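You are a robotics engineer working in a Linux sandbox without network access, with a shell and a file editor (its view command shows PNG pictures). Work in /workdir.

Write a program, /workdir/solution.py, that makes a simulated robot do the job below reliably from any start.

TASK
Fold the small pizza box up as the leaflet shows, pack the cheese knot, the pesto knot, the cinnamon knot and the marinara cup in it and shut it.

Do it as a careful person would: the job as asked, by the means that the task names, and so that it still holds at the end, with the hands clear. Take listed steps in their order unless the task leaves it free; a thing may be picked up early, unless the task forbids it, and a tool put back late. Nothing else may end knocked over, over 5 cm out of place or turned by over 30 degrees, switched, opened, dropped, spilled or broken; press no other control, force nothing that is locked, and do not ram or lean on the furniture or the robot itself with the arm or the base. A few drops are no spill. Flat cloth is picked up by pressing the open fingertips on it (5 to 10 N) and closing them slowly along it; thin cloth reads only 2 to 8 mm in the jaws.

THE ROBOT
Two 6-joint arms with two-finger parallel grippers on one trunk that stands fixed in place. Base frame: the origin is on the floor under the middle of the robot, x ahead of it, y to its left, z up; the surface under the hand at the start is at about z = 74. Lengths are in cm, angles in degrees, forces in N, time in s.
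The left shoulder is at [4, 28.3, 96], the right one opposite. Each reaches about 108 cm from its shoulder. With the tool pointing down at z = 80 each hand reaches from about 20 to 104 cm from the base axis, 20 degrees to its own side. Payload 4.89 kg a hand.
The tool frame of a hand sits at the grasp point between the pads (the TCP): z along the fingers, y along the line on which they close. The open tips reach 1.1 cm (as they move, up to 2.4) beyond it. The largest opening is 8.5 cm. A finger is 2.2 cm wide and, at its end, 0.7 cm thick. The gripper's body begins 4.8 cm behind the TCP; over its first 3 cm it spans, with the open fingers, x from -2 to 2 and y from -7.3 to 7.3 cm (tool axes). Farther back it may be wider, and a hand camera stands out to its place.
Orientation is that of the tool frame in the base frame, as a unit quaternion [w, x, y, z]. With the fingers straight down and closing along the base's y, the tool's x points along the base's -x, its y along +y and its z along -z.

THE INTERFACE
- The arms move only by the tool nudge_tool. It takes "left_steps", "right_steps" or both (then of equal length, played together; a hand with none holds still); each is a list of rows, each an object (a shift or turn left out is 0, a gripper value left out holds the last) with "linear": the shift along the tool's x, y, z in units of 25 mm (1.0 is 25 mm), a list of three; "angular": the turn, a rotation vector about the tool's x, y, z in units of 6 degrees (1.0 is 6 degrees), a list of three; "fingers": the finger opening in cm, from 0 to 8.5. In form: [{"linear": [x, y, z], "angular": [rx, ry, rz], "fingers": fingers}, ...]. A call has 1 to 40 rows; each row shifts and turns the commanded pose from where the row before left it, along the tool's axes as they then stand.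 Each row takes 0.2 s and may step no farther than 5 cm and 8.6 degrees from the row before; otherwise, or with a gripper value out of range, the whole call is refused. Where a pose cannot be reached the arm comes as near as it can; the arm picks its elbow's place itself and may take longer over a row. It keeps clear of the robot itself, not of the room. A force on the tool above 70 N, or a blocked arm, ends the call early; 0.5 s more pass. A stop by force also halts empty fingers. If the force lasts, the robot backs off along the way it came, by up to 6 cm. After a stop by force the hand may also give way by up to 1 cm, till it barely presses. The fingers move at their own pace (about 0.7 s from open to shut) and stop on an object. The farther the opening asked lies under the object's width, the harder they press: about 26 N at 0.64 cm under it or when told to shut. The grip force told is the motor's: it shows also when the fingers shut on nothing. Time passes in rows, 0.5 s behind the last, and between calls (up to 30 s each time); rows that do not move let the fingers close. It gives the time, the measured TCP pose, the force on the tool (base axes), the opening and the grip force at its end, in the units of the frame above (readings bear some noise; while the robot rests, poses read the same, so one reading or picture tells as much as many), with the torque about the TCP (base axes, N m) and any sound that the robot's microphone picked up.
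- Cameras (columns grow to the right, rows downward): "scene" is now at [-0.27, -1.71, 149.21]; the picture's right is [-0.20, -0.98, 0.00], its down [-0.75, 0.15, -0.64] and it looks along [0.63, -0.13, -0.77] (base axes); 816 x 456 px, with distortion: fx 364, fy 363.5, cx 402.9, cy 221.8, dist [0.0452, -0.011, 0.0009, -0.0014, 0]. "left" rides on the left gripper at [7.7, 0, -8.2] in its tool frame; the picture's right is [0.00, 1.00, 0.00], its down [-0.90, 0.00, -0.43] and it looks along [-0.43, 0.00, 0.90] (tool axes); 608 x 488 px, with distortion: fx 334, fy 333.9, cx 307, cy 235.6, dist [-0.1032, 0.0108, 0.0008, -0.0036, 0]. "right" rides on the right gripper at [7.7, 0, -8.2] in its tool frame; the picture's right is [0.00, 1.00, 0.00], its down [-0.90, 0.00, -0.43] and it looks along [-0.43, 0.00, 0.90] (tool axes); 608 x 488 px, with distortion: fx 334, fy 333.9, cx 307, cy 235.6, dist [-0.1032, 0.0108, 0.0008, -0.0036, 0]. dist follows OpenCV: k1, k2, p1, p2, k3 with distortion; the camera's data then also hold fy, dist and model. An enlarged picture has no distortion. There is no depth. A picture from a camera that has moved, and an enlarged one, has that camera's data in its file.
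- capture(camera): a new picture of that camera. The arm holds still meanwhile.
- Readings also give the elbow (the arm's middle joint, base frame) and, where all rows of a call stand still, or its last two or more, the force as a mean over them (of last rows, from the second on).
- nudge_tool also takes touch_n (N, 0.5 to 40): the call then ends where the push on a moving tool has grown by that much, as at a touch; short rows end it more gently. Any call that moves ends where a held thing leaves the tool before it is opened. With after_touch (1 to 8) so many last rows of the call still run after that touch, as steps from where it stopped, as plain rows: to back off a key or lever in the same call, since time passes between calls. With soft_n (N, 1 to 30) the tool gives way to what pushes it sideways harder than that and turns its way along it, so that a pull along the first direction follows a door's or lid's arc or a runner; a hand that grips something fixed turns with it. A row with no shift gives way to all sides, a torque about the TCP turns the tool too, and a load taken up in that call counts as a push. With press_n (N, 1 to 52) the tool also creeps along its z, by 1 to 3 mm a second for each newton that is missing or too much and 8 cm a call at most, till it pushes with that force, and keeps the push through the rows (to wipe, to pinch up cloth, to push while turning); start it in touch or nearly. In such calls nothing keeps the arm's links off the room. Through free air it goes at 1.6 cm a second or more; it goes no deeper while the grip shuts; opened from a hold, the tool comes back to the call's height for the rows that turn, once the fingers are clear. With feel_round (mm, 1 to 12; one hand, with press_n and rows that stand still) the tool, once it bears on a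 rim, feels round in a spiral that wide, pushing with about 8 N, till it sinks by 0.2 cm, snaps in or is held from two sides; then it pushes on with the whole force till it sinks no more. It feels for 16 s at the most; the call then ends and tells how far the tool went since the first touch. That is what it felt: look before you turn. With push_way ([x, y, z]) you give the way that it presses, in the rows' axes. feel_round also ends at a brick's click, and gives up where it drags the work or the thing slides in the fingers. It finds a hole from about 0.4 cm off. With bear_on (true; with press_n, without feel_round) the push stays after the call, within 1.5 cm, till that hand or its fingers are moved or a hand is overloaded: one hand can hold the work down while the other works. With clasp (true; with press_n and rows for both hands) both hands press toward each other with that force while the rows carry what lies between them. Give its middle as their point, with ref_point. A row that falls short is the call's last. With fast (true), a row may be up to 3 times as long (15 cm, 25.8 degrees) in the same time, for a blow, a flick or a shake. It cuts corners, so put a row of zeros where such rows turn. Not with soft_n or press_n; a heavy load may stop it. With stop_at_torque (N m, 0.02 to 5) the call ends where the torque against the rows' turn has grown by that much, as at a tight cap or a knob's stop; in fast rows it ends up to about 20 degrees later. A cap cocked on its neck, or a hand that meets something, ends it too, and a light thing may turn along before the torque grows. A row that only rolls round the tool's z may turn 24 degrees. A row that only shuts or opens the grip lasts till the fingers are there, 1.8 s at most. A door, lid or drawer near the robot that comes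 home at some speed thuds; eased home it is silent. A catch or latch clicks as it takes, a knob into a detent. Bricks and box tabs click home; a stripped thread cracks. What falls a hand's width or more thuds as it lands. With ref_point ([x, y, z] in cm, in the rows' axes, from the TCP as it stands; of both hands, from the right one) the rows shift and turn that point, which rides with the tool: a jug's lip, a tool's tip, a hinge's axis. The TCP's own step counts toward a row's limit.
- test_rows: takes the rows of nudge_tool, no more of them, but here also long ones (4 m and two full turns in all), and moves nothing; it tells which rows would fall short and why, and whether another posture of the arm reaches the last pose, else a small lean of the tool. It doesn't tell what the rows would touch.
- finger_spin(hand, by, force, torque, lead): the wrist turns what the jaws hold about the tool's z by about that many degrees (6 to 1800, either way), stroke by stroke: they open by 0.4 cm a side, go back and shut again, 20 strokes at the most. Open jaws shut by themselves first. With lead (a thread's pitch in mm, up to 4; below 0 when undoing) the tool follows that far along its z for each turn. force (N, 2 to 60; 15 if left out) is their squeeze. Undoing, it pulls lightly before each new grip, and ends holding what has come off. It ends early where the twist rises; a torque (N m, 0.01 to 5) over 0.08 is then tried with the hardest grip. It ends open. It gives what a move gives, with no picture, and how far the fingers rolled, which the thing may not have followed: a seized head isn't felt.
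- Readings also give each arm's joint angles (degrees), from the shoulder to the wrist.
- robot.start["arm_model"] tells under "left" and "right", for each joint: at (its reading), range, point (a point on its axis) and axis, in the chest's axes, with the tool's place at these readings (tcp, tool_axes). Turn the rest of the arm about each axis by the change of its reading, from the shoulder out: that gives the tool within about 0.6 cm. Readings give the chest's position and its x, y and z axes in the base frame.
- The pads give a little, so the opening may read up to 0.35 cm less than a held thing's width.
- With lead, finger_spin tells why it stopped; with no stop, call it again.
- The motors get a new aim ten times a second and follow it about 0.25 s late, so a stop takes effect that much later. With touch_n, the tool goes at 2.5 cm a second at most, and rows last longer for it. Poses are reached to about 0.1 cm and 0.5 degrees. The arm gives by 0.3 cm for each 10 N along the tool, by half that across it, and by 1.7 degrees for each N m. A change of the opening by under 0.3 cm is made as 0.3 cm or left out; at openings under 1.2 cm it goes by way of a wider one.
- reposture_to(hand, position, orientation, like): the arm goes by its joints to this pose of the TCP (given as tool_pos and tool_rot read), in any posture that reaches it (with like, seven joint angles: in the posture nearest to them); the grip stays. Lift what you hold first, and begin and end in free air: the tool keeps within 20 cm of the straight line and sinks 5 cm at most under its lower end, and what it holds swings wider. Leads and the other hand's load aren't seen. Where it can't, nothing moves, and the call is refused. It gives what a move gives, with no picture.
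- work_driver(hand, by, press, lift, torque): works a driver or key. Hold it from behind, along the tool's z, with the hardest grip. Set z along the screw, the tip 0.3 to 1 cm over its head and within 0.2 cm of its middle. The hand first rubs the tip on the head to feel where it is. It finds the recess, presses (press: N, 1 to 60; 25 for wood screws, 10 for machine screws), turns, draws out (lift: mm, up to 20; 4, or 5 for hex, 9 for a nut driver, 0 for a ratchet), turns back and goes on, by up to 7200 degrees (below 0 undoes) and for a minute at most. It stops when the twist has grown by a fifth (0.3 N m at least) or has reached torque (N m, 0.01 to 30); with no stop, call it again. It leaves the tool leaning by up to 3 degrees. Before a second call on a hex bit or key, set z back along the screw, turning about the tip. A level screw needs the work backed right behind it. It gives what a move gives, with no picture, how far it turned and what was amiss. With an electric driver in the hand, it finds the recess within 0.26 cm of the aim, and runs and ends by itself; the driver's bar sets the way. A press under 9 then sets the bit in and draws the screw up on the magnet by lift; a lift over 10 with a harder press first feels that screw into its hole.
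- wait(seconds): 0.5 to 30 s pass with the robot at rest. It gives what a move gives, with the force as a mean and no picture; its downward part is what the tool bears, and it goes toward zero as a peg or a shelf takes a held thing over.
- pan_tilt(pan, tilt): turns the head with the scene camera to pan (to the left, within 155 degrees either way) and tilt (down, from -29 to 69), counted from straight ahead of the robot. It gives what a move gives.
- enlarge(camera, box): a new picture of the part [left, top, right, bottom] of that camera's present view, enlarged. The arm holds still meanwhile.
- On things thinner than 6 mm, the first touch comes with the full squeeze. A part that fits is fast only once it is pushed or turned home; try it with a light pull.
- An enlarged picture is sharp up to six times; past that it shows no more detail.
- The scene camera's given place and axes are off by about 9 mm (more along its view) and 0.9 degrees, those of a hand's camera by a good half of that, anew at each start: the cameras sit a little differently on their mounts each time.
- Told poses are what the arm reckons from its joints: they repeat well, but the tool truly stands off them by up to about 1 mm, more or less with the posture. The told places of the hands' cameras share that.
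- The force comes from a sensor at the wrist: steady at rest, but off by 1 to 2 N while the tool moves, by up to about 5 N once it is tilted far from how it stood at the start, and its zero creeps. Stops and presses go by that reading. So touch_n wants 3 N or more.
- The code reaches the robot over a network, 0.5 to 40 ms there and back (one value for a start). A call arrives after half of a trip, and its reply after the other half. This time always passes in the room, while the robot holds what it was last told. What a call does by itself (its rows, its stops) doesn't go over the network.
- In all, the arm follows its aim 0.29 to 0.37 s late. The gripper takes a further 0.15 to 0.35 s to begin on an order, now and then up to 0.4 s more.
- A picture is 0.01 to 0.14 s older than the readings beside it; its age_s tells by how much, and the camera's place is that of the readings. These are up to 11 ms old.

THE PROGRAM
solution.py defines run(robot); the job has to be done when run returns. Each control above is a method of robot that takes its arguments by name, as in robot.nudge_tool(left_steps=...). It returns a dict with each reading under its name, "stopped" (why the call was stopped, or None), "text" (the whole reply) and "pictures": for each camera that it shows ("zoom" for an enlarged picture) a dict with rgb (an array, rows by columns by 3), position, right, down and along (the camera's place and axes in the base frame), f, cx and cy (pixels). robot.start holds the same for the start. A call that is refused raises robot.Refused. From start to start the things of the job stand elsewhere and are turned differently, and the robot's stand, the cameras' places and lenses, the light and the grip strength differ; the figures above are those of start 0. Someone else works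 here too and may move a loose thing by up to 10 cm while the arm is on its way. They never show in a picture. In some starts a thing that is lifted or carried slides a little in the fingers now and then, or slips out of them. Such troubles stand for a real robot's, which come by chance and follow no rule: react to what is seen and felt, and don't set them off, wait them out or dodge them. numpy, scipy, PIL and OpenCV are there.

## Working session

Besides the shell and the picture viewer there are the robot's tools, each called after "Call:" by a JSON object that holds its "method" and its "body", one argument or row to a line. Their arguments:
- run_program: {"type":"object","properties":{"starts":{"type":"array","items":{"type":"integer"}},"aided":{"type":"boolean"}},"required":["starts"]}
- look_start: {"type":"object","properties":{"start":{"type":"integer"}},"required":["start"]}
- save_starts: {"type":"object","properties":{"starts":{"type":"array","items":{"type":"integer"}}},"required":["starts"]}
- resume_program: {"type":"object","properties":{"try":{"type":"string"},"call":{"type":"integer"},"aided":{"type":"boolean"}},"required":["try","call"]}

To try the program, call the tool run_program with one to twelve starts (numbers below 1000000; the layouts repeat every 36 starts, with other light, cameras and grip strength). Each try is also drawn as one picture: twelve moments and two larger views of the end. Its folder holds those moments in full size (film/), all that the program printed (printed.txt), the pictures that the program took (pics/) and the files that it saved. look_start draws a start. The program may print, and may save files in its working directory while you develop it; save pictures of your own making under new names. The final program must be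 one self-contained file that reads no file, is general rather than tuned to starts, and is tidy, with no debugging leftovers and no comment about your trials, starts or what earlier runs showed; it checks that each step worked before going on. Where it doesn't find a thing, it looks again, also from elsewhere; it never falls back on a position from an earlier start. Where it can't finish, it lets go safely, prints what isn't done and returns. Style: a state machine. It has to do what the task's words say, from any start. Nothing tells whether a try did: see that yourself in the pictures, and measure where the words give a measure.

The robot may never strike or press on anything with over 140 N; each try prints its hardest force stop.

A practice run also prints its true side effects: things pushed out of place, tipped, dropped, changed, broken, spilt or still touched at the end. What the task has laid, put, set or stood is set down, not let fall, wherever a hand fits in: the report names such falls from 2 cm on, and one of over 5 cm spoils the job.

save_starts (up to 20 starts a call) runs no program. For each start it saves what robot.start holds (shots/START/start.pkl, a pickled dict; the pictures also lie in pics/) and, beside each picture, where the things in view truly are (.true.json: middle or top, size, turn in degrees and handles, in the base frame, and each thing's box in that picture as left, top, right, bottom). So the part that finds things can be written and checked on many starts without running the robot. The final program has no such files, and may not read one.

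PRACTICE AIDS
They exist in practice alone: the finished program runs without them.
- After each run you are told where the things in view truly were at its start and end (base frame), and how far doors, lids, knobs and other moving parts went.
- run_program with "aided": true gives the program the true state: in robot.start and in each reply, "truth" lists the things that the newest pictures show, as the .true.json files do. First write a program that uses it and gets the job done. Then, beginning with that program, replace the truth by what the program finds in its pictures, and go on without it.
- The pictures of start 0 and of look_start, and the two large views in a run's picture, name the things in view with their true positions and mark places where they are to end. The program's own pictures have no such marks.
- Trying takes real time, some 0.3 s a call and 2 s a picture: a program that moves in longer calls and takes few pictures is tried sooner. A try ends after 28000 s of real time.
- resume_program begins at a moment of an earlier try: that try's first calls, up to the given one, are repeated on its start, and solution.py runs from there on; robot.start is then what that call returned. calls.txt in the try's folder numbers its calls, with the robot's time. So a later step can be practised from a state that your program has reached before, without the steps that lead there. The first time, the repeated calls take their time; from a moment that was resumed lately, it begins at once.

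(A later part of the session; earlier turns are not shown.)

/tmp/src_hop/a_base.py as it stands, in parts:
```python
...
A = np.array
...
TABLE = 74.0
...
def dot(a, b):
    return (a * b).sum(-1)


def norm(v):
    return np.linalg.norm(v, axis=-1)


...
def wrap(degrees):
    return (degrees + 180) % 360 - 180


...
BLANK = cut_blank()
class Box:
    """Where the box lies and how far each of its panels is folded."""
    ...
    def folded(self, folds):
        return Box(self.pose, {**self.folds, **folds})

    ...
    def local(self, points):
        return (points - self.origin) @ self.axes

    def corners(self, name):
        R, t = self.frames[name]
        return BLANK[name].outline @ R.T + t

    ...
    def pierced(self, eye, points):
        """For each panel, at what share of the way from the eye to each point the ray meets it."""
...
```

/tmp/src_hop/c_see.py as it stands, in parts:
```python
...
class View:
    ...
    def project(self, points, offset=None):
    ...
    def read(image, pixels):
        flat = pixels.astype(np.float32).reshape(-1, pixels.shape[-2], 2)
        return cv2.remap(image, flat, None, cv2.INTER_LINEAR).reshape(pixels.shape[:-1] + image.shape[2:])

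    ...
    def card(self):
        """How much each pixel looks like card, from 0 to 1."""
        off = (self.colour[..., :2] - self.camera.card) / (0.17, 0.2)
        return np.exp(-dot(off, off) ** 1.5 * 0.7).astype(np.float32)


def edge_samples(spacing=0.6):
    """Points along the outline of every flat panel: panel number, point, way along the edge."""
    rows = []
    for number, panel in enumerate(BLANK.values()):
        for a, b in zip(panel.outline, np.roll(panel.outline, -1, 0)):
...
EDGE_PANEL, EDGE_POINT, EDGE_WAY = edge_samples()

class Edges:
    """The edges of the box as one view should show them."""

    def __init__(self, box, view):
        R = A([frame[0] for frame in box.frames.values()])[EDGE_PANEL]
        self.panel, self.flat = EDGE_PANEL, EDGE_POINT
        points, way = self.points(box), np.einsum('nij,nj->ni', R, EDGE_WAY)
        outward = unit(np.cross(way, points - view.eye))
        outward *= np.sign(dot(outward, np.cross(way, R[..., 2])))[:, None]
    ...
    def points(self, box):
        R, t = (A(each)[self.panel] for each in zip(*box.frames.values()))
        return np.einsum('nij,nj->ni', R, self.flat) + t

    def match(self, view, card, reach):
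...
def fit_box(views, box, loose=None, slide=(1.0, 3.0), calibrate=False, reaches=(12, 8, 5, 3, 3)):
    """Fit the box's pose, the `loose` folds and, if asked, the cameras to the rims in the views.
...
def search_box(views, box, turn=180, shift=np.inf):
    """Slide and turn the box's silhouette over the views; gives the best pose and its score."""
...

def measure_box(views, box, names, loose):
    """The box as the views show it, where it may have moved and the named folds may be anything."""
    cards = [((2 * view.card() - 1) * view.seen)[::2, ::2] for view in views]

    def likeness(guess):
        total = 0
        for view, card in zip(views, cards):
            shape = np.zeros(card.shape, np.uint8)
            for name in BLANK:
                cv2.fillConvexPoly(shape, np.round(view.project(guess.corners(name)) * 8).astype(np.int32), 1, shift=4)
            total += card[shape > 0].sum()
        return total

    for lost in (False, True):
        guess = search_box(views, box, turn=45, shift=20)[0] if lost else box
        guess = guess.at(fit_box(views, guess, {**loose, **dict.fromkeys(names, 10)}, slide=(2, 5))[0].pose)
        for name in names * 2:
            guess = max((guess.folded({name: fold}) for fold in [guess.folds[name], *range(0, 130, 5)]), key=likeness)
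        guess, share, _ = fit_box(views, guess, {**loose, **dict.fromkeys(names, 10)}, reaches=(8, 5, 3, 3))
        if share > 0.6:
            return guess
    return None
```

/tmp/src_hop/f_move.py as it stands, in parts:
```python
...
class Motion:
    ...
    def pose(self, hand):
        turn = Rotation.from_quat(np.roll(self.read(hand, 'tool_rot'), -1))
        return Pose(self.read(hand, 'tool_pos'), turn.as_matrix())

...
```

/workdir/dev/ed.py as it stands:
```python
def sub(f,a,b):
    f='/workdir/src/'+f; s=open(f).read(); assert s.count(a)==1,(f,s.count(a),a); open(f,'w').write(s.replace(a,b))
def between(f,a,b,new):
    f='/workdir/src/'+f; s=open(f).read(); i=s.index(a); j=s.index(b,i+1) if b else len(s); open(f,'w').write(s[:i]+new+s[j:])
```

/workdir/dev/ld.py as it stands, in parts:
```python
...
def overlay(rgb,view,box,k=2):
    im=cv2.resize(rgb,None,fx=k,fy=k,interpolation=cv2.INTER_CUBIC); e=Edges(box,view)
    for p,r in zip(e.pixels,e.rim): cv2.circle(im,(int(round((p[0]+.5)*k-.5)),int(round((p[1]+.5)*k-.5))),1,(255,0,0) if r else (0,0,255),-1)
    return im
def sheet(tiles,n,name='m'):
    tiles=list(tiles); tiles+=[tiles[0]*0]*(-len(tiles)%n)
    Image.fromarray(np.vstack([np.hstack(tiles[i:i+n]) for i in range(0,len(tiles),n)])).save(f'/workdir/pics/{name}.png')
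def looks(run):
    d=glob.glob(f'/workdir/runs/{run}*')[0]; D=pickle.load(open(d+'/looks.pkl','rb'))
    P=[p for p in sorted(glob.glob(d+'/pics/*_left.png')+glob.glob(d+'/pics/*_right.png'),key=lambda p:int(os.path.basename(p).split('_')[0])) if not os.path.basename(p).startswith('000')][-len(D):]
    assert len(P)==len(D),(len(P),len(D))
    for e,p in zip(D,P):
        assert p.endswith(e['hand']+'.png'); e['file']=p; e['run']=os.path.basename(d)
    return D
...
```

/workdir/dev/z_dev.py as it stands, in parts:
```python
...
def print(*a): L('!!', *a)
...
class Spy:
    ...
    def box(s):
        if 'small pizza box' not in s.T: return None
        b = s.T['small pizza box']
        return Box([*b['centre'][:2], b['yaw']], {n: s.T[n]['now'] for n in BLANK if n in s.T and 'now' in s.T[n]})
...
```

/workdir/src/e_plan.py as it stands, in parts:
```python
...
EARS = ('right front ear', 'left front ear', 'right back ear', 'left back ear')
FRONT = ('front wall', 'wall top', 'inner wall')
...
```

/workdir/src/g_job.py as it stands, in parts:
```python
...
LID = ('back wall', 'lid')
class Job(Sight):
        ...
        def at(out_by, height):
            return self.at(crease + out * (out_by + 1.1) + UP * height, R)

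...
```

View /workdir/pics/m.png

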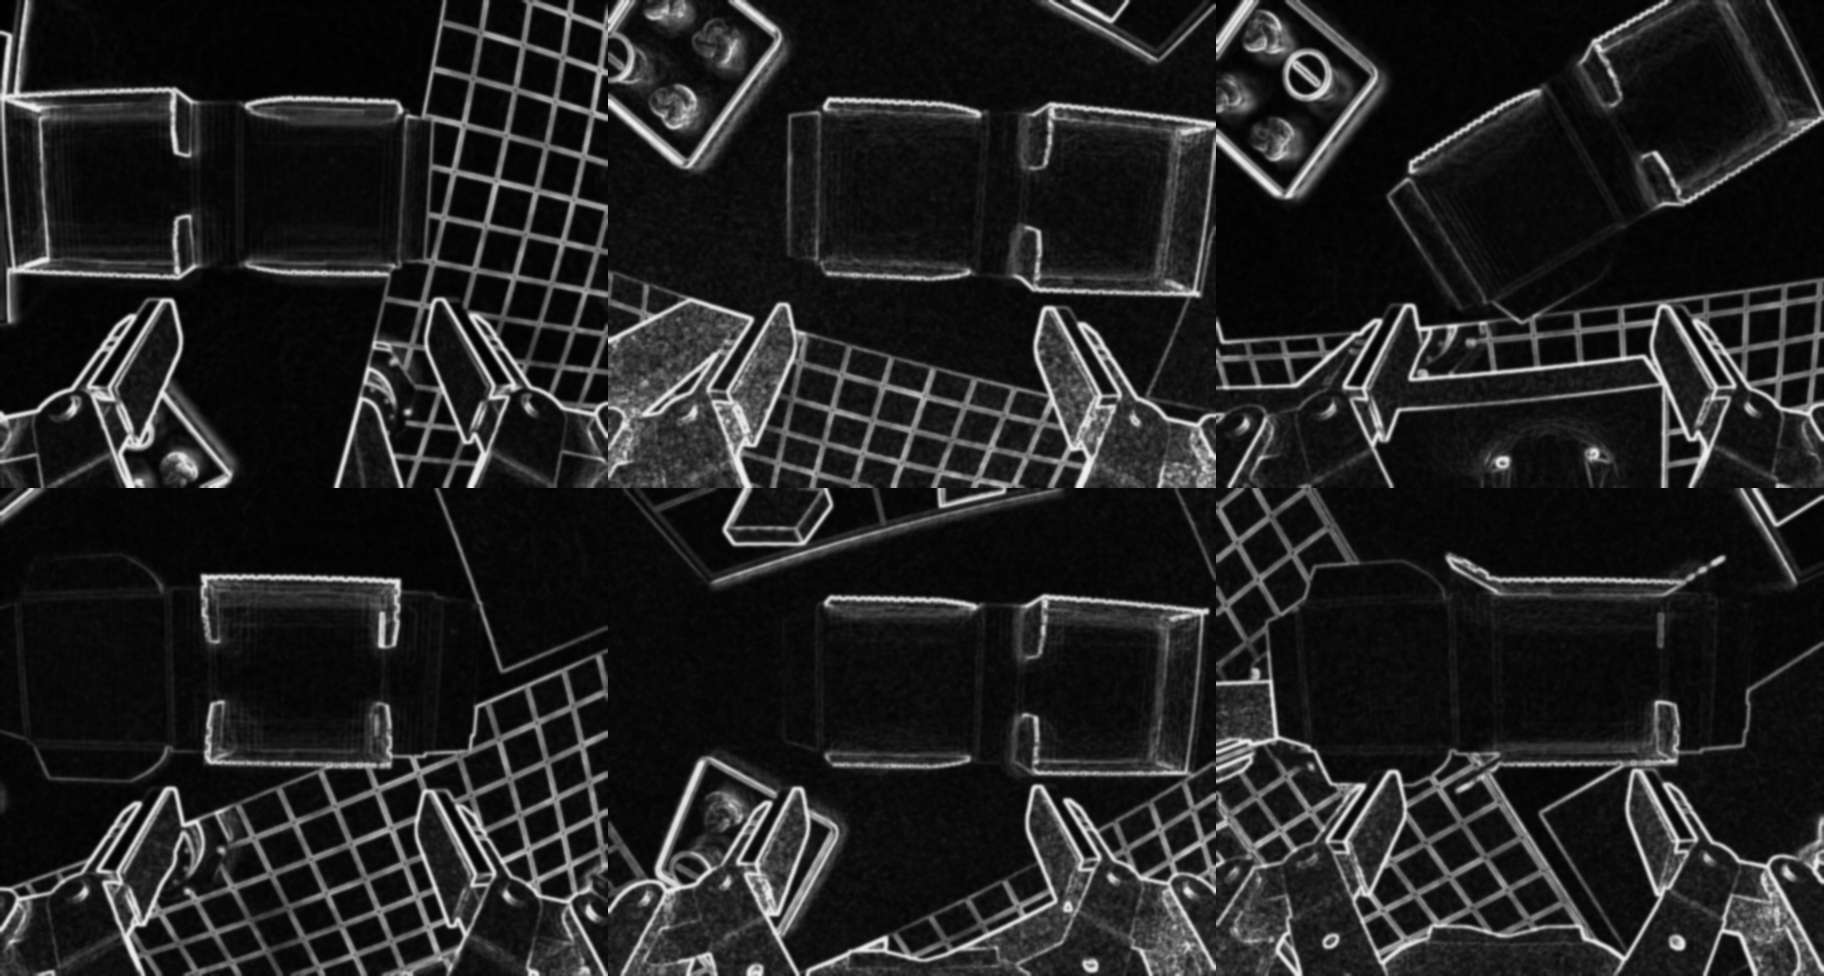

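```bash
cd /workdir && cat > /tmp/p1.py <<'EOF'
exec(open('/workdir/dev/ed.py').read())
between('c_see.py','def measure_box(',None,'''def measure_box(views, box, names, loose):
    """The box as the views show it, where it may have moved and the named folds may be anything."""
    cards = [((2 * view.card() - 1) * view.seen)[::2, ::2] for view in views]
    contrasts = [(view.contrast() - 0.12) * view.seen for view in views]

    def likeness(guess):
        """Card fills the box's silhouette, and its raised edges stand out."""
        total, edges = 0, placed(guess, EDGE_PANEL, EDGE_POINT)
        edges = edges[edges[:, 2] > TABLE + 2.5]
        for view, card, contrast in zip(views, cards, contrasts):
            shape = np.zeros(card.shape, np.uint8)
            for name in BLANK:
                cv2.fillConvexPoly(shape, np.round(view.project(guess.corners(name)) * 8).astype(np.int32), 1, shift=4)
            total += card[shape > 0].sum()
            if len(edges):
                shown = guess.pierced(view.eye, edges).min(0) > 0.98
                total += 30 * view.read(contrast, view.project(edges)) @ shown
        return total

    for lost in (False, True):
        guess = search_box(views, box, turn=45, shift=20)[0] if lost else box
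        guess = guess.at(fit_box(views, guess, {**loose, **dict.fromkeys(names, 10)}, slide=(2, 5))[0].pose)
        for turn in range(min(len(names), 2) + 1):
            for name in names:
                now = guess.folds[name]
                folds = range(-40 * (name in EARS), 130, 4) if turn < min(len(names), 2) else now + np.arange(-6, 7)
                guess = max((guess.folded({name: fold}) for fold in [now, *folds]), key=likeness)
        fitted, share, _ = fit_box(views, guess, {**loose, **dict.fromkeys(names, 3)}, reaches=(8, 5, 3, 3))
        if share > 0.6:
            return guess.at(fitted.pose)
    return None
''')
sub('c_see.py','''        return np.exp(-dot(off, off) ** 1.5 * 0.7).astype(np.float32)
''','''        return np.exp(-dot(off, off) ** 1.5 * 0.7).astype(np.float32)

    def contrast(self):
        """How sharply the brightness changes round each pixel."""
        change = cv2.morphologyEx(self.colour[..., 2], cv2.MORPH_GRADIENT, np.ones((3, 3)))
        return cv2.GaussianBlur(np.minimum(change, 0.5), (0, 0), 1.2)
''')
sub('c_see.py','''class Edges:''','''def placed(box, panels, points):
    """Where points of the flat blank are, each on its panel of the folded box."""
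    R, t = (A(each)[panels] for each in zip(*box.frames.values()))
    return np.einsum('nij,nj->ni', R, points) + t


class Edges:''')
sub('c_see.py','''        R, t = (A(each)[self.panel] for each in zip(*box.frames.values()))
        return np.einsum('nij,nj->ni', R, self.flat) + t
''','''        return placed(box, self.panel, self.flat)
''')
EOF
python3 /tmp/p1.py
cat > dev/tm.py <<'EOF'
# test measure_box on recorded inspects: tm.py RUN... [wrong=1] [only=name]
exec(open('/workdir/dev/ld.py').read())
import multiprocessing as mp
opt=dict(a.split('=') for a in sys.argv[1:] if '=' in a)
def short(n): return ''.join(w[0] for w in n.split()).upper() if ' ' in n else n.upper()
def one(run):
    D=looks(run); G={}
    for e in D:
        if e['tag'] and e['tag'][0]=='inspect' and e['truth']: G.setdefault(e['tag'][2],[]).append(e)
    out=[]
    for k,E in G.items():
        e=E[0]; names=tuple(e['tag'][1]); t=Box(*e['truth']); b=Box(*e['prior'])
        if 'only' in opt and e['task'] not in opt['only'].split(','): continue
        if not names and 'all' not in opt: continue
        if 'wrong' in opt:
            if names==LID: b=b.folded(dict(zip(LID,(90,90) if t.folds['lid']<45 else (30,0))))
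            elif names==FRONT: b=b.folded(dict.fromkeys(FRONT,90))
            elif names: b=b.folded({names[0]:0 if t.folds[names[0]]>45 else 90})
        loose={n:3 for n,f in b.folds.items() if abs(f)>5 and n not in e['locked']}
        t0=time.process_time(); g=measure_box([view(e)],b,names,loose); dt=time.process_time()-t0
        if g is None: out.append(f'[{k}] {e["task"]} NONE'); continue
        err=np.r_[t.local(g.origin)[:2],wrap(g.pose[2]-t.pose[2])]
        out.append(f"{' '.join(f'{short(n)} {g.folds[n]:.0f}/{t.folds[n]:.0f}' for n in names)} ({norm(err[:2]):.1f},{err[2]:.1f})")
    return run+': '+' | '.join(out)
runs=[os.path.basename(d) for a in sys.argv[1:] if '=' not in a for d in sorted(glob.glob('/workdir/runs/'+a) or glob.glob('/workdir/runs/'+a+'*'))]
with mp.Pool(2) as P:
    for r in P.imap(one,runs): print(r,flush=True)
EOF
sed -i 's#d=glob.glob(f./workdir/runs/{run}\*.)\[0\]#d=(glob.glob(f"/workdir/runs/{run}") or glob.glob(f"/workdir/runs/{run}*"))[0]#' dev/ld.py
export OMP_NUM_THREADS=1; time python3 dev/tm.py 041 042 043 044 045; echo; python3 dev/tm.py 044_start0 044_start13 044_start30 045 wrong=1
```

```text
041_start30: RS 52/5 (0.1,0.9) | RS 52/5 (0.1,0.9) | RS 97/91 (0.1,0.6)
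042_start13: RS 89/88 (0.0,-0.9) | LS 90/90 (0.1,-0.9) | RFE 92/92 (0.2,-0.9) | LBE 90/91 (0.1,-0.9) | RBE 93/94 (0.1,-0.8) | LFE 92/92 (0.2,-0.7) | FW 24/22 WT 40/39 IW 56/56 (0.1,-0.4) | FW 29/22 WT 32/38 IW 60/56 (0.1,-0.2) | FW 29/22 WT 36/38 IW 56/56 (0.0,-1.0) | FW 28/22 WT 36/38 IW 57/56 (0.1,-0.7) | FW 28/22 WT 36/38 IW 57/56 (0.1,-0.5) | FW 28/22 WT 36/38 IW 57/56 (0.1,-0.2) | FW 29/22 WT 36/38 IW 56/56 (0.0,-1.0) | FW 29/22 WT 32/38 IW 60/56 (0.1,-0.8) | FW 29/22 WT 32/38 IW 60/56 (0.1,-0.5) | FW 29/22 WT 32/38 IW 60/56 (0.0,-0.3) | FW 29/22 WT 36/38 IW 56/56 (0.0,-1.0) | FW 29/22 WT 36/38 IW 56/56 (0.0,-0.7) | FW 29/22 WT 36/38 IW 56/56 (0.1,-0.5) | FW 29/22 WT 36/38 IW 56/56 (0.1,-0.3) | FW 29/22 WT 32/38 IW 60/56 (0.1,-1.0)
042_start30: RS 91/90 (0.1,0.2) | LS 17/15 (0.1,0.0) | LS 30/33 (0.1,-0.3) | LS 28/32 (0.1,0.3) | LS 92/91 (0.1,0.1) | LBE 95/94 (0.1,-0.1) | RBE 94/92 (0.1,0.1) | RFE 94/94 (0.1,0.2) | RFE 93/94 (0.1,0.2) | RFE 94/94 (0.1,0.2) | RFE 94/94 (0.1,0.2) | RFE 94/94 (0.1,0.2) | RFE 94/94 (0.1,0.2) | RFE 94/94 (0.1,0.2) | RFE 94/94 (0.1,0.2) | RFE 94/94 (0.1,0.1) | RFE 94/94 (0.1,0.2) | RFE 94/94 (0.2,0.2) | LFE 93/92 (0.2,0.2) | FW 92/90 WT 88/90 IW 104/89 (0.3,0.3) | RW 91/91 (0.0,-0.2) | FLAP 68/67 (0.0,-0.0) | LW -6/0 (0.0,0.1)
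043_start30: 
044_start0: RS 90/89 (0.2,0.1) | LS 90/89 (0.1,0.3) | RBE 94/94 (0.1,0.5) | LFE 93/92 (0.4,-0.2) | LBE 89/92 (0.3,-0.2) | RFE 93/92 (0.4,-0.2) | FLAP 68/70 (0.3,0.3) | RW 91/92 (0.3,-0.3) | LW 91/91 (0.2,0.3) | BW 9/13 LID 5/-1 (0.1,0.4) | BW 25/29 LID 4/-1 (0.2,-0.5) | BW 97/88 LID 79/92 (0.8,-0.5)
044_start13: RS 90/89 (0.1,0.5) | LS 89/89 (0.1,-0.4) | LBE 89/92 (0.1,-0.4) | RFE 93/93 (0.1,-0.5) | RBE 91/92 (0.1,-0.4) | LFE 91/91 (0.1,-0.2) | RW 91/91 (0.1,-0.1) | FLAP 66/69 (0.2,0.0) | LW 90/90 (0.2,0.1) | BW 8/13 LID 5/-1 (0.1,-0.2) | BW 25/29 LID 5/-1 (0.1,0.0) | BW 97/88 LID 79/92 (1.2,-0.2)
044_start2: RS 91/90 (0.1,0.2) | LS 91/91 (0.1,-0.0) | RBE 90/91 (0.1,0.3) | LBE 91/94 (0.2,0.1) | LFE 94/94 (0.2,0.2) | RFE 113/94 (0.3,0.3) | FLAP 68/69 (0.3,-0.1) | RW 93/93 (0.3,0.1)
044_start29: LS 91/90 (0.3,-0.4) | RS 91/90 (0.2,-0.2) | RBE 93/91 (0.3,0.5) | LFE 94/94 (0.3,0.4) | LBE 93/95 (0.2,-0.0) | RFE 105/90 (0.4,-0.5) | FW 48/52 WT 64/57 IW 28/27 (0.2,-0.4) | FW 13/14 WT 59/59 IW 26/26 (0.2,-0.4) | FW 16/18 WT 57/57 IW 26/26 (0.2,-0.3) | FW 17/18 WT 56/57 IW 26/26 (0.2,-0.3) | FW 19/20 WT 58/58 IW 26/26 (0.3,-0.2)
044_start30: LS 92/90 (0.3,-0.2) | RS 92/92 (0.1,-0.2) | RBE 93/92 (0.1,0.2) | RFE 96/94 (0.3,-0.0) | LFE 93/92 (0.3,0.1) | LBE 89/92 (0.3,0.2) | RW 94/93 (0.1,-0.3) | LW 91/90 (0.1,0.4) | FLAP 69/68 (0.2,-0.4) | BW 7/13 LID 8/1 (0.2,0.2) | BW 24/29 LID 8/1 (0.2,0.4) | BW 87/88 LID 89/94 (0.1,0.2)
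044_start4: RS 90/89 (0.4,-0.0) | LS 89/90 (0.2,0.4) | LFE 91/91 (0.3,-0.0) | RBE -29/-31 (0.3,0.0) | RBE -30/-31 (0.3,0.1) | RBE -30/-31 (0.4,0.1) | RBE -30/-31 (0.3,0.2) | RBE -29/-31 (0.3,0.3) | RBE -30/-31 (0.3,0.4) | RBE -30/-31 (0.3,0.4) | RBE -29/-31 (0.3,0.5) | RBE -29/-31 (0.3,0.6) | RBE -30/-31 (0.3,-0.3) | RBE -29/-31 (0.3,-0.3) | RBE -30/-31 (0.4,-0.2) | RBE -29/-31 (0.4,-0.2) | RBE -30/-31 (0.3,-0.1)
045_start29: FW 47/50 WT 78/56 IW 17/33 (0.2,-0.4)

044_start0: RS 90/89 (0.2,0.1) | LS 89/89 (0.2,0.3) | RBE 94/94 (0.1,0.5) | LFE 93/92 (0.4,-0.2) | LBE 88/92 (0.3,-0.2) | RFE 93/92 (0.4,-0.2) | FLAP 67/70 (0.3,0.3) | RW 91/92 (0.3,-0.3) | LW 91/91 (0.2,0.3) | BW 89/13 LID 90/-1 (0.1,0.3) | BW -1/29 LID 44/-1 (0.2,-0.6) | BW 97/88 LID 79/92 (1.3,-0.6)
044_start13: RS 90/89 (0.1,0.5) | LS 89/89 (0.1,-0.4) | LBE 89/92 (0.1,-0.4) | RFE 93/93 (0.1,-0.5) | RBE 91/92 (0.1,-0.4) | LFE 91/91 (0.1,-0.2) | RW 91/91 (0.1,-0.1) | FLAP 65/69 (0.2,0.0) | LW 90/90 (0.2,0.1) | BW 89/13 LID 90/-1 (0.1,0.1) | BW 7/29 LID 27/-1 (0.1,-0.1) | BW 117/88 LID 61/92 (1.6,-0.5)
044_start30: LS 92/90 (0.3,-0.2) | RS 92/92 (0.1,-0.3) | RBE 93/92 (0.1,0.2) | RFE 96/94 (0.3,-0.0) | LFE 104/92 (0.3,0.1) | LBE 89/92 (0.3,0.2) | RW 94/93 (0.1,-0.3) | LW 91/90 (0.1,0.4) | FLAP 69/68 (0.2,-0.4) | BW 89/13 LID 90/1 (0.2,0.2) | BW -1/29 LID 44/1 (0.2,0.3) | [473] shut NONE
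045_start29: FW 42/50 WT 79/56 IW 24/33 (0.3,-0.4)
real	0m23.570s
user	0m42.531s
sys	0m0.616s
```

```bash
cd /workdir && cat > /tmp/p1.py <<'EOF'
exec(open('/workdir/dev/ed.py').read())
between('c_see.py','''        for turn in range(min(len(names), 2) + 1):''','''        fitted, share, _''','''        if names:
            step = (4, 8, 18)[len(names) - 1]
            low, high = A([fold_range(name) for name in names]).T
            trials = product(*(np.arange(a, b + 1, step) for a, b in zip(low, high)))
            trials, best = [[box.folds[name] for name in names], *trials], None
            for step in (8, 8, 4, 4, 2, 1, 1):
                best = max(trials, key=lambda folds: likeness(guess.folded(dict(zip(names, folds)))))
                trials = np.clip(A(best) + step * A(list(product((0, -1, 1), repeat=len(names)))), low, high)
            guess = guess.folded(dict(zip(names, best)))
''')
sub('c_see.py','''def measure_box(''','''def fold_range(name):
    """Between which folds a panel may rest."""
    return (-40, 104) if 'ear' in name else (0, 88) if name == 'back wall' else (0, 100)


def measure_box(''')
sub('c_see.py','''        return np.exp(-dot(off, off) ** 1.5 * 0.7).astype(np.float32)
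''','''        card = np.exp(-dot(off, off) ** 1.5 * 0.7).astype(np.float32)
        return cv2.morphologyEx(card, cv2.MORPH_CLOSE, np.ones((5, 5)))
''')
EOF
python3 /tmp/p1.py
export OMP_NUM_THREADS=1; time python3 dev/tm.py 041 044 045; echo; python3 dev/tm.py 044_start0 044_start13 044_start30 045 wrong=1
cat > /tmp/v1.py <<'EOF'
exec(open('/workdir/dev/ld.py').read())
tiles=[]
D=looks('041_start30'); E=[e for e in D if e['tag'] and e['tag'][0]=='inspect' and e['tag'][1]]
for e in E[:1]+[e for e in looks('044_start13') if e['task']=='shut' and e['tag'][0]=='inspect'][-1:]:
    v=view(e); tiles+= [overlay(v.rgb,v,Box(*e['truth']),1),np.uint8(np.dstack([v.card()*255]*3)),np.uint8(np.dstack([v.contrast()*500]*3))]
sheet(tiles,3)
EOF
python3 /tmp/v1.py
```

```text
041_start30: RS 52/5 (0.1,0.9) | RS 52/5 (0.1,0.9) | RS 97/91 (0.1,0.6)
044_start0: RS 90/89 (0.2,0.1) | LS 90/89 (0.1,0.3) | RBE 94/94 (0.1,0.5) | LFE 93/92 (0.4,-0.2) | LBE 89/92 (0.3,-0.1) | RFE 93/92 (0.4,-0.2) | FLAP 68/70 (0.3,0.3) | RW 91/92 (0.3,-0.3) | LW 91/91 (0.2,0.3) | BW 9/13 LID 5/-1 (0.1,0.4) | BW 27/29 LID 1/-1 (0.2,-0.5) | BW 86/88 LID 89/92 (0.1,-0.3)
044_start13: RS 90/89 (0.1,0.5) | LS 89/89 (0.1,-0.4) | LBE 89/92 (0.1,-0.4) | RFE 93/93 (0.1,-0.5) | RBE 91/92 (0.1,-0.4) | LFE 91/91 (0.1,-0.2) | RW 91/91 (0.2,-0.1) | FLAP 66/69 (0.2,0.0) | LW 90/90 (0.2,0.1) | BW 12/13 LID 0/-1 (0.1,-0.1) | BW 25/29 LID 5/-1 (0.1,0.0) | BW 86/88 LID 89/92 (0.1,-0.0)
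044_start2: RS 91/90 (0.1,0.2) | LS 91/91 (0.1,-0.0) | RBE 90/91 (0.1,0.3) | LBE 91/94 (0.2,0.1) | LFE 94/94 (0.2,0.2) | RFE 94/94 (0.3,0.3) | FLAP 67/69 (0.3,-0.1) | RW 93/93 (0.3,0.1)
044_start29: LS 91/90 (0.3,-0.4) | RS 91/90 (0.2,-0.3) | RBE 93/91 (0.3,0.5) | LFE 94/94 (0.3,0.4) | LBE 93/95 (0.2,-0.0) | RFE 104/90 (0.4,-0.5) | FW 1/52 WT 72/57 IW 71/27 (0.3,-0.5) | FW 18/14 WT 54/59 IW 27/26 (0.2,-0.4) | FW 19/18 WT 40/57 IW 42/26 (0.2,-0.3) | FW 18/18 WT 50/57 IW 33/26 (0.3,-0.3) | FW 24/20 WT 1/58 IW 82/26 (0.3,-0.2)
044_start30: LS 92/90 (0.3,-0.2) | RS 92/92 (0.1,-0.2) | RBE 93/92 (0.1,0.2) | RFE 96/94 (0.3,0.0) | LFE 104/92 (0.4,0.1) | LBE 89/92 (0.3,0.2) | RW 94/93 (0.1,-0.4) | LW 91/90 (0.1,0.3) | FLAP 69/68 (0.1,-0.4) | BW 9/13 LID 5/1 (0.2,0.1) | BW 26/29 LID 5/1 (0.2,0.3) | BW 87/88 LID 89/94 (0.2,0.1)
044_start4: RS 90/89 (0.4,-0.0) | LS 89/90 (0.2,0.4) | LFE 91/91 (0.3,-0.1) | RBE -29/-31 (0.3,0.0) | RBE -30/-31 (0.3,0.1) | RBE -30/-31 (0.4,0.1) | RBE -30/-31 (0.3,0.2) | RBE -29/-31 (0.3,0.3) | RBE -30/-31 (0.3,0.4) | RBE -30/-31 (0.3,0.4) | RBE -29/-31 (0.3,0.5) | RBE -29/-31 (0.3,0.6) | RBE -29/-31 (0.3,-0.3) | RBE -29/-31 (0.3,-0.3) | RBE -29/-31 (0.4,-0.2) | RBE -29/-31 (0.4,-0.2) | RBE -30/-31 (0.3,-0.1)
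045_start29: FW 88/50 WT 0/56 IW 0/33 (0.2,-0.4)

044_start0: RS 90/89 (0.2,0.1) | LS 89/89 (0.2,0.3) | RBE 94/94 (0.1,0.5) | LFE 104/92 (0.4,-0.2) | LBE 88/92 (0.3,-0.1) | RFE 104/92 (0.4,-0.2) | FLAP 67/70 (0.3,0.3) | RW 91/92 (0.3,-0.3) | LW 91/91 (0.2,0.3) | BW 9/13 LID 5/-1 (0.1,0.4) | BW 26/29 LID 5/-1 (0.2,-0.5) | BW 86/88 LID 89/92 (0.1,-0.3)
044_start13: RS 90/89 (0.1,0.5) | LS 89/89 (0.1,-0.4) | LBE 89/92 (0.1,-0.4) | RFE 93/93 (0.1,-0.5) | RBE 91/92 (0.1,-0.4) | LFE 91/91 (0.1,-0.2) | RW 91/91 (0.2,-0.1) | FLAP 65/69 (0.2,0.0) | LW 90/90 (0.2,0.1) | BW 12/13 LID 0/-1 (0.1,-0.1) | BW 27/29 LID 5/-1 (0.1,-0.0) | BW 86/88 LID 89/92 (0.1,-0.0)
044_start30: LS 92/90 (0.3,-0.2) | RS 92/92 (0.1,-0.2) | RBE 93/92 (0.1,0.2) | RFE 96/94 (0.3,0.0) | LFE 104/92 (0.4,0.1) | LBE 89/92 (0.3,0.2) | RW 94/93 (0.1,-0.4) | LW 91/90 (0.1,0.3) | FLAP 69/68 (0.1,-0.4) | BW 9/13 LID 5/1 (0.2,0.1) | BW 24/29 LID 8/1 (0.2,0.3) | BW 87/88 LID 89/94 (0.2,0.1)
045_start29: FW 88/50 WT 0/56 IW 0/33 (0.2,-0.4)
real	0m15.707s
user	0m27.196s
sys	0m0.467s
```

View /workdir/pics/m.png

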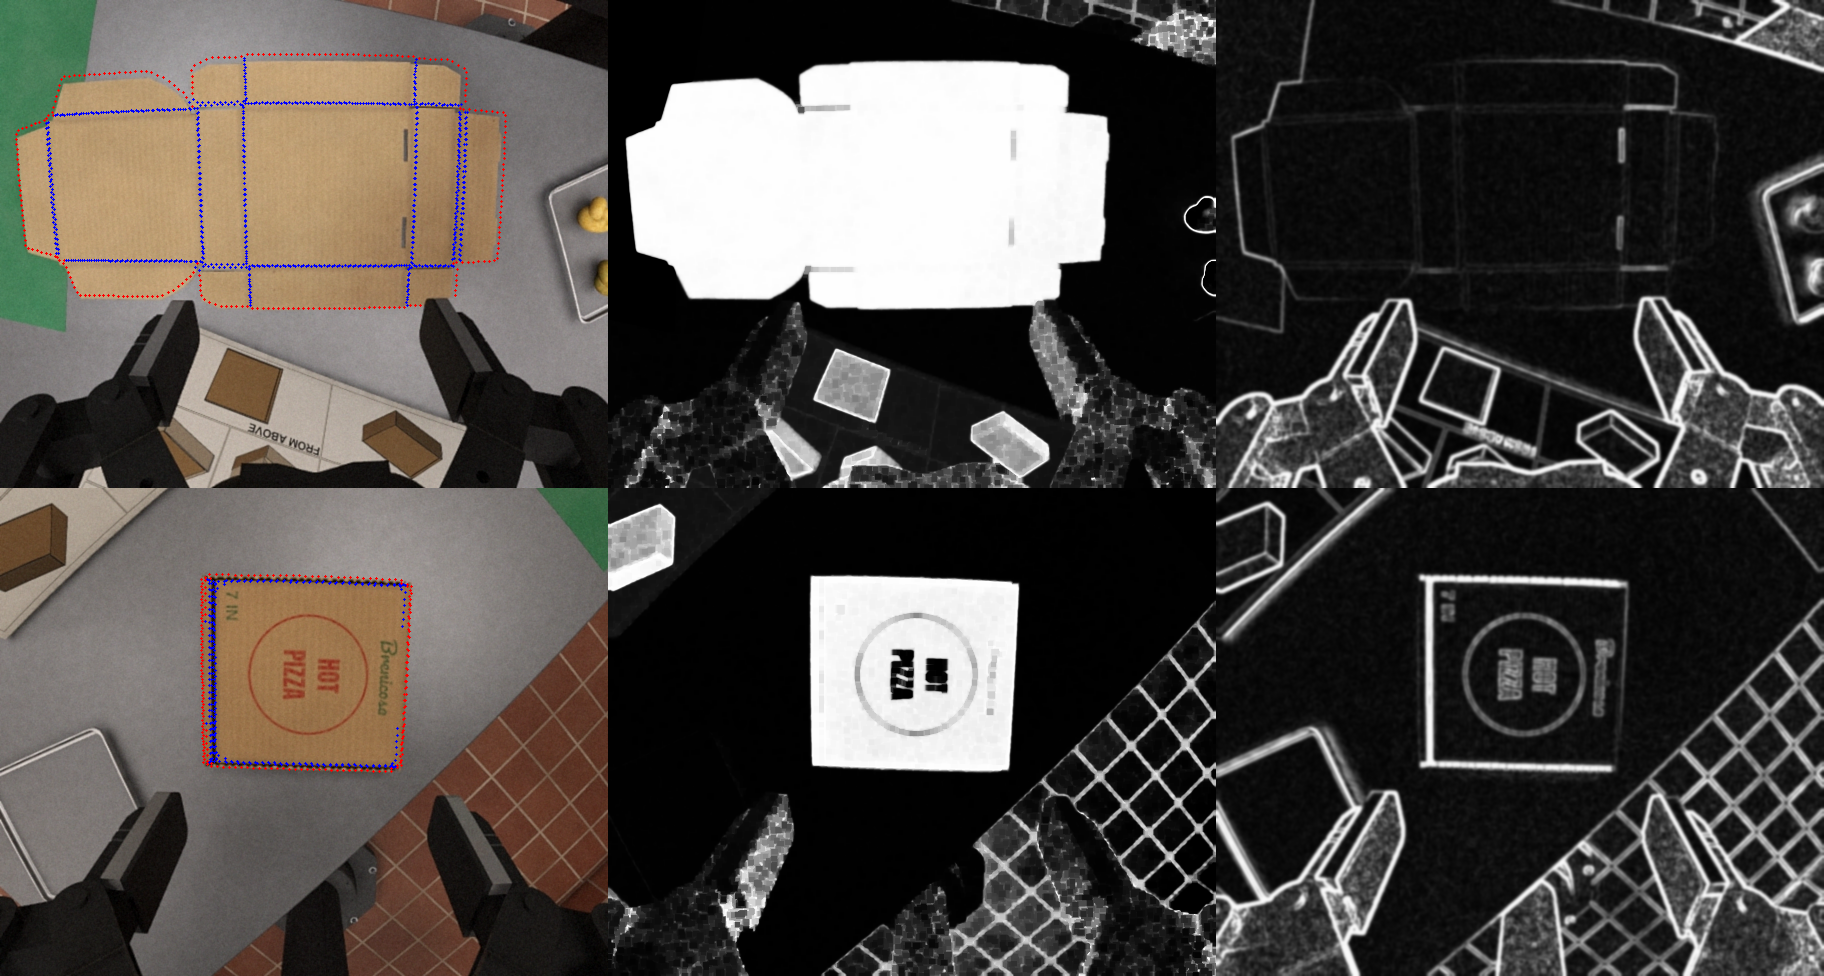

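```bash
cd /workdir && cat > /tmp/p1.py <<'EOF'
exec(open('/workdir/dev/ed.py').read())
sub('c_see.py','''        """Card fills the box's silhouette, and its raised edges stand out."""
        total, edges = 0, placed(guess, EDGE_PANEL, EDGE_POINT)
''','''        """Card fills the box's silhouette, its raised edges stand out, its folds are as expected."""
        total = -sum(W * min(abs(guess.folds[name] - box.folds[name]), CAP) for name in names)
        edges = placed(guess, EDGE_PANEL, EDGE_POINT)
''')
sub('c_see.py','''def fold_range(''','''import os; W,CAP=float(os.environ.get('W',1.5)),float(os.environ.get('CAP',25))
def fold_range(''')
EOF
python3 /tmp/p1.py
export OMP_NUM_THREADS=1; for w in "1 30" "2 30" "3 40"; do set -- $w; echo "== $w"; W=$1 CAP=$2 python3 dev/tm.py 044_start29 044_start30 044_start4 045 | cut -c1-520; done
```

```text
== 1 30
044_start29: LS 91/90 (0.3,-0.4) | RS 91/90 (0.2,-0.3) | RBE 93/91 (0.3,0.5) | LFE 94/94 (0.3,0.4) | LBE 93/95 (0.2,-0.0) | RFE 92/90 (0.4,-0.5) | FW 0/52 WT 69/57 IW 75/27 (0.3,-0.5) | FW 17/14 WT 57/59 IW 25/26 (0.2,-0.4) | FW 18/18 WT 45/57 IW 37/26 (0.2,-0.3) | FW 18/18 WT 51/57 IW 31/26 (0.3,-0.3) | FW 18/20 WT 50/58 IW 36/26 (0.3,-0.2)
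044_start30: LS 92/90 (0.3,-0.2) | RS 92/92 (0.1,-0.2) | RBE 93/92 (0.1,0.2) | RFE 96/94 (0.3,0.0) | LFE 93/92 (0.4,0.1) | LBE 89/92 (0.3,0.2) | RW 94/93 (0.1,-0.4) | LW 91/90 (0.1,0.3) | FLAP 69/68 (0.1,-0.4) | BW 9/13 LID 5/1 (0.2,0.1) | BW 26/29 LID 5/1 (0.2,0.3) | BW 87/88 LID 89/94 (0.2,0.1)
044_start4: RS 90/89 (0.4,-0.0) | LS 89/90 (0.2,0.4) | LFE 91/91 (0.3,-0.1) | RBE -29/-31 (0.3,0.0) | RBE -30/-31 (0.3,0.1) | RBE -30/-31 (0.4,0.1) | RBE -30/-31 (0.3,0.2) | RBE -30/-31 (0.3,0.3) | RBE -30/-31 (0.3,0.4) | RBE -30/-31 (0.3,0.4) | RBE -30/-31 (0.3,0.5) | RBE -29/-31 (0.3,0.6) | RBE -30/-31 (0.3,-0.3) | RBE -29/-31 (0.3,-0.3) | RBE -30/-31 (0.4,-0.2) | RBE -29/-31 (0.4,-0.2) | RBE -30/-31 (0.3,-0.1)
045_start29: FW 88/50 WT 0/56 IW 0/33 (0.2,-0.4)
== 2 30
044_start29: LS 91/90 (0.3,-0.4) | RS 91/90 (0.2,-0.3) | RBE 93/91 (0.3,0.5) | LFE 94/94 (0.3,0.4) | LBE 93/95 (0.2,-0.0) | RFE 92/90 (0.4,-0.5) | FW 0/52 WT 66/57 IW 78/27 (0.3,-0.5) | FW 15/14 WT 58/59 IW 26/26 (0.2,-0.4) | FW 18/18 WT 57/57 IW 24/26 (0.2,-0.3) | FW 18/18 WT 57/57 IW 25/26 (0.2,-0.3) | FW 18/20 WT 58/58 IW 27/26 (0.3,-0.2)
044_start30: LS 92/90 (0.3,-0.2) | RS 92/92 (0.1,-0.2) | RBE 93/92 (0.1,0.2) | RFE 95/94 (0.3,0.0) | LFE 93/92 (0.4,0.1) | LBE 89/92 (0.3,0.2) | RW 94/93 (0.1,-0.4) | LW 91/90 (0.1,0.3) | FLAP 69/68 (0.1,-0.4) | BW 9/13 LID 5/1 (0.2,0.1) | BW 26/29 LID 5/1 (0.2,0.3) | BW 87/88 LID 89/94 (0.2,0.1)
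044_start4: RS 90/89 (0.4,-0.0) | LS 89/90 (0.2,0.4) | LFE 91/91 (0.3,-0.1) | RBE -29/-31 (0.3,0.0) | RBE -30/-31 (0.3,0.1) | RBE -30/-31 (0.4,0.1) | RBE -30/-31 (0.3,0.2) | RBE -30/-31 (0.3,0.3) | RBE -30/-31 (0.3,0.4) | RBE -30/-31 (0.3,0.4) | RBE -30/-31 (0.3,0.5) | RBE -29/-31 (0.3,0.6) | RBE -30/-31 (0.3,-0.3) | RBE -30/-31 (0.3,-0.3) | RBE -30/-31 (0.4,-0.2) | RBE -29/-31 (0.4,-0.2) | RBE -30/-31 (0.3,-0.1)
045_start29: FW 54/50 WT 36/56 IW 54/33 (0.2,-0.4)
== 3 40
044_start29: LS 91/90 (0.3,-0.4) | RS 91/90 (0.2,-0.3) | RBE 93/91 (0.3,0.5) | LFE 94/94 (0.3,0.4) | LBE 93/95 (0.2,-0.0) | RFE 92/90 (0.4,-0.5) | FW 53/52 WT 45/57 IW 55/27 (0.3,-0.5) | FW 15/14 WT 58/59 IW 26/26 (0.2,-0.4) | FW 18/18 WT 57/57 IW 24/26 (0.2,-0.3) | FW 18/18 WT 57/57 IW 25/26 (0.2,-0.3) | FW 18/20 WT 60/58 IW 25/26 (0.3,-0.3)
044_start30: LS 92/90 (0.3,-0.2) | RS 92/92 (0.1,-0.2) | RBE 93/92 (0.1,0.2) | RFE 95/94 (0.3,0.0) | LFE 93/92 (0.4,0.1) | LBE 89/92 (0.3,0.2) | RW 94/93 (0.1,-0.4) | LW 91/90 (0.1,0.3) | FLAP 69/68 (0.1,-0.4) | BW 9/13 LID 5/1 (0.2,0.1) | BW 26/29 LID 5/1 (0.2,0.3) | BW 87/88 LID 89/94 (0.2,0.1)
044_start4: RS 90/89 (0.4,-0.0) | LS 89/90 (0.2,0.4) | LFE 91/91 (0.3,-0.1) | RBE -29/-31 (0.3,0.0) | RBE -30/-31 (0.3,0.1) | RBE -30/-31 (0.4,0.1) | RBE -30/-31 (0.3,0.2) | RBE -30/-31 (0.3,0.3) | RBE -30/-31 (0.3,0.4) | RBE -30/-31 (0.3,0.4) | RBE -30/-31 (0.3,0.5) | RBE -30/-31 (0.3,0.6) | RBE -30/-31 (0.3,-0.3) | RBE -30/-31 (0.3,-0.3) | RBE -30/-31 (0.4,-0.2) | RBE -29/-31 (0.4,-0.2) | RBE -30/-31 (0.3,-0.1)
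045_start29: FW 53/50 WT 39/56 IW 53/33 (0.2,-0.4)
```

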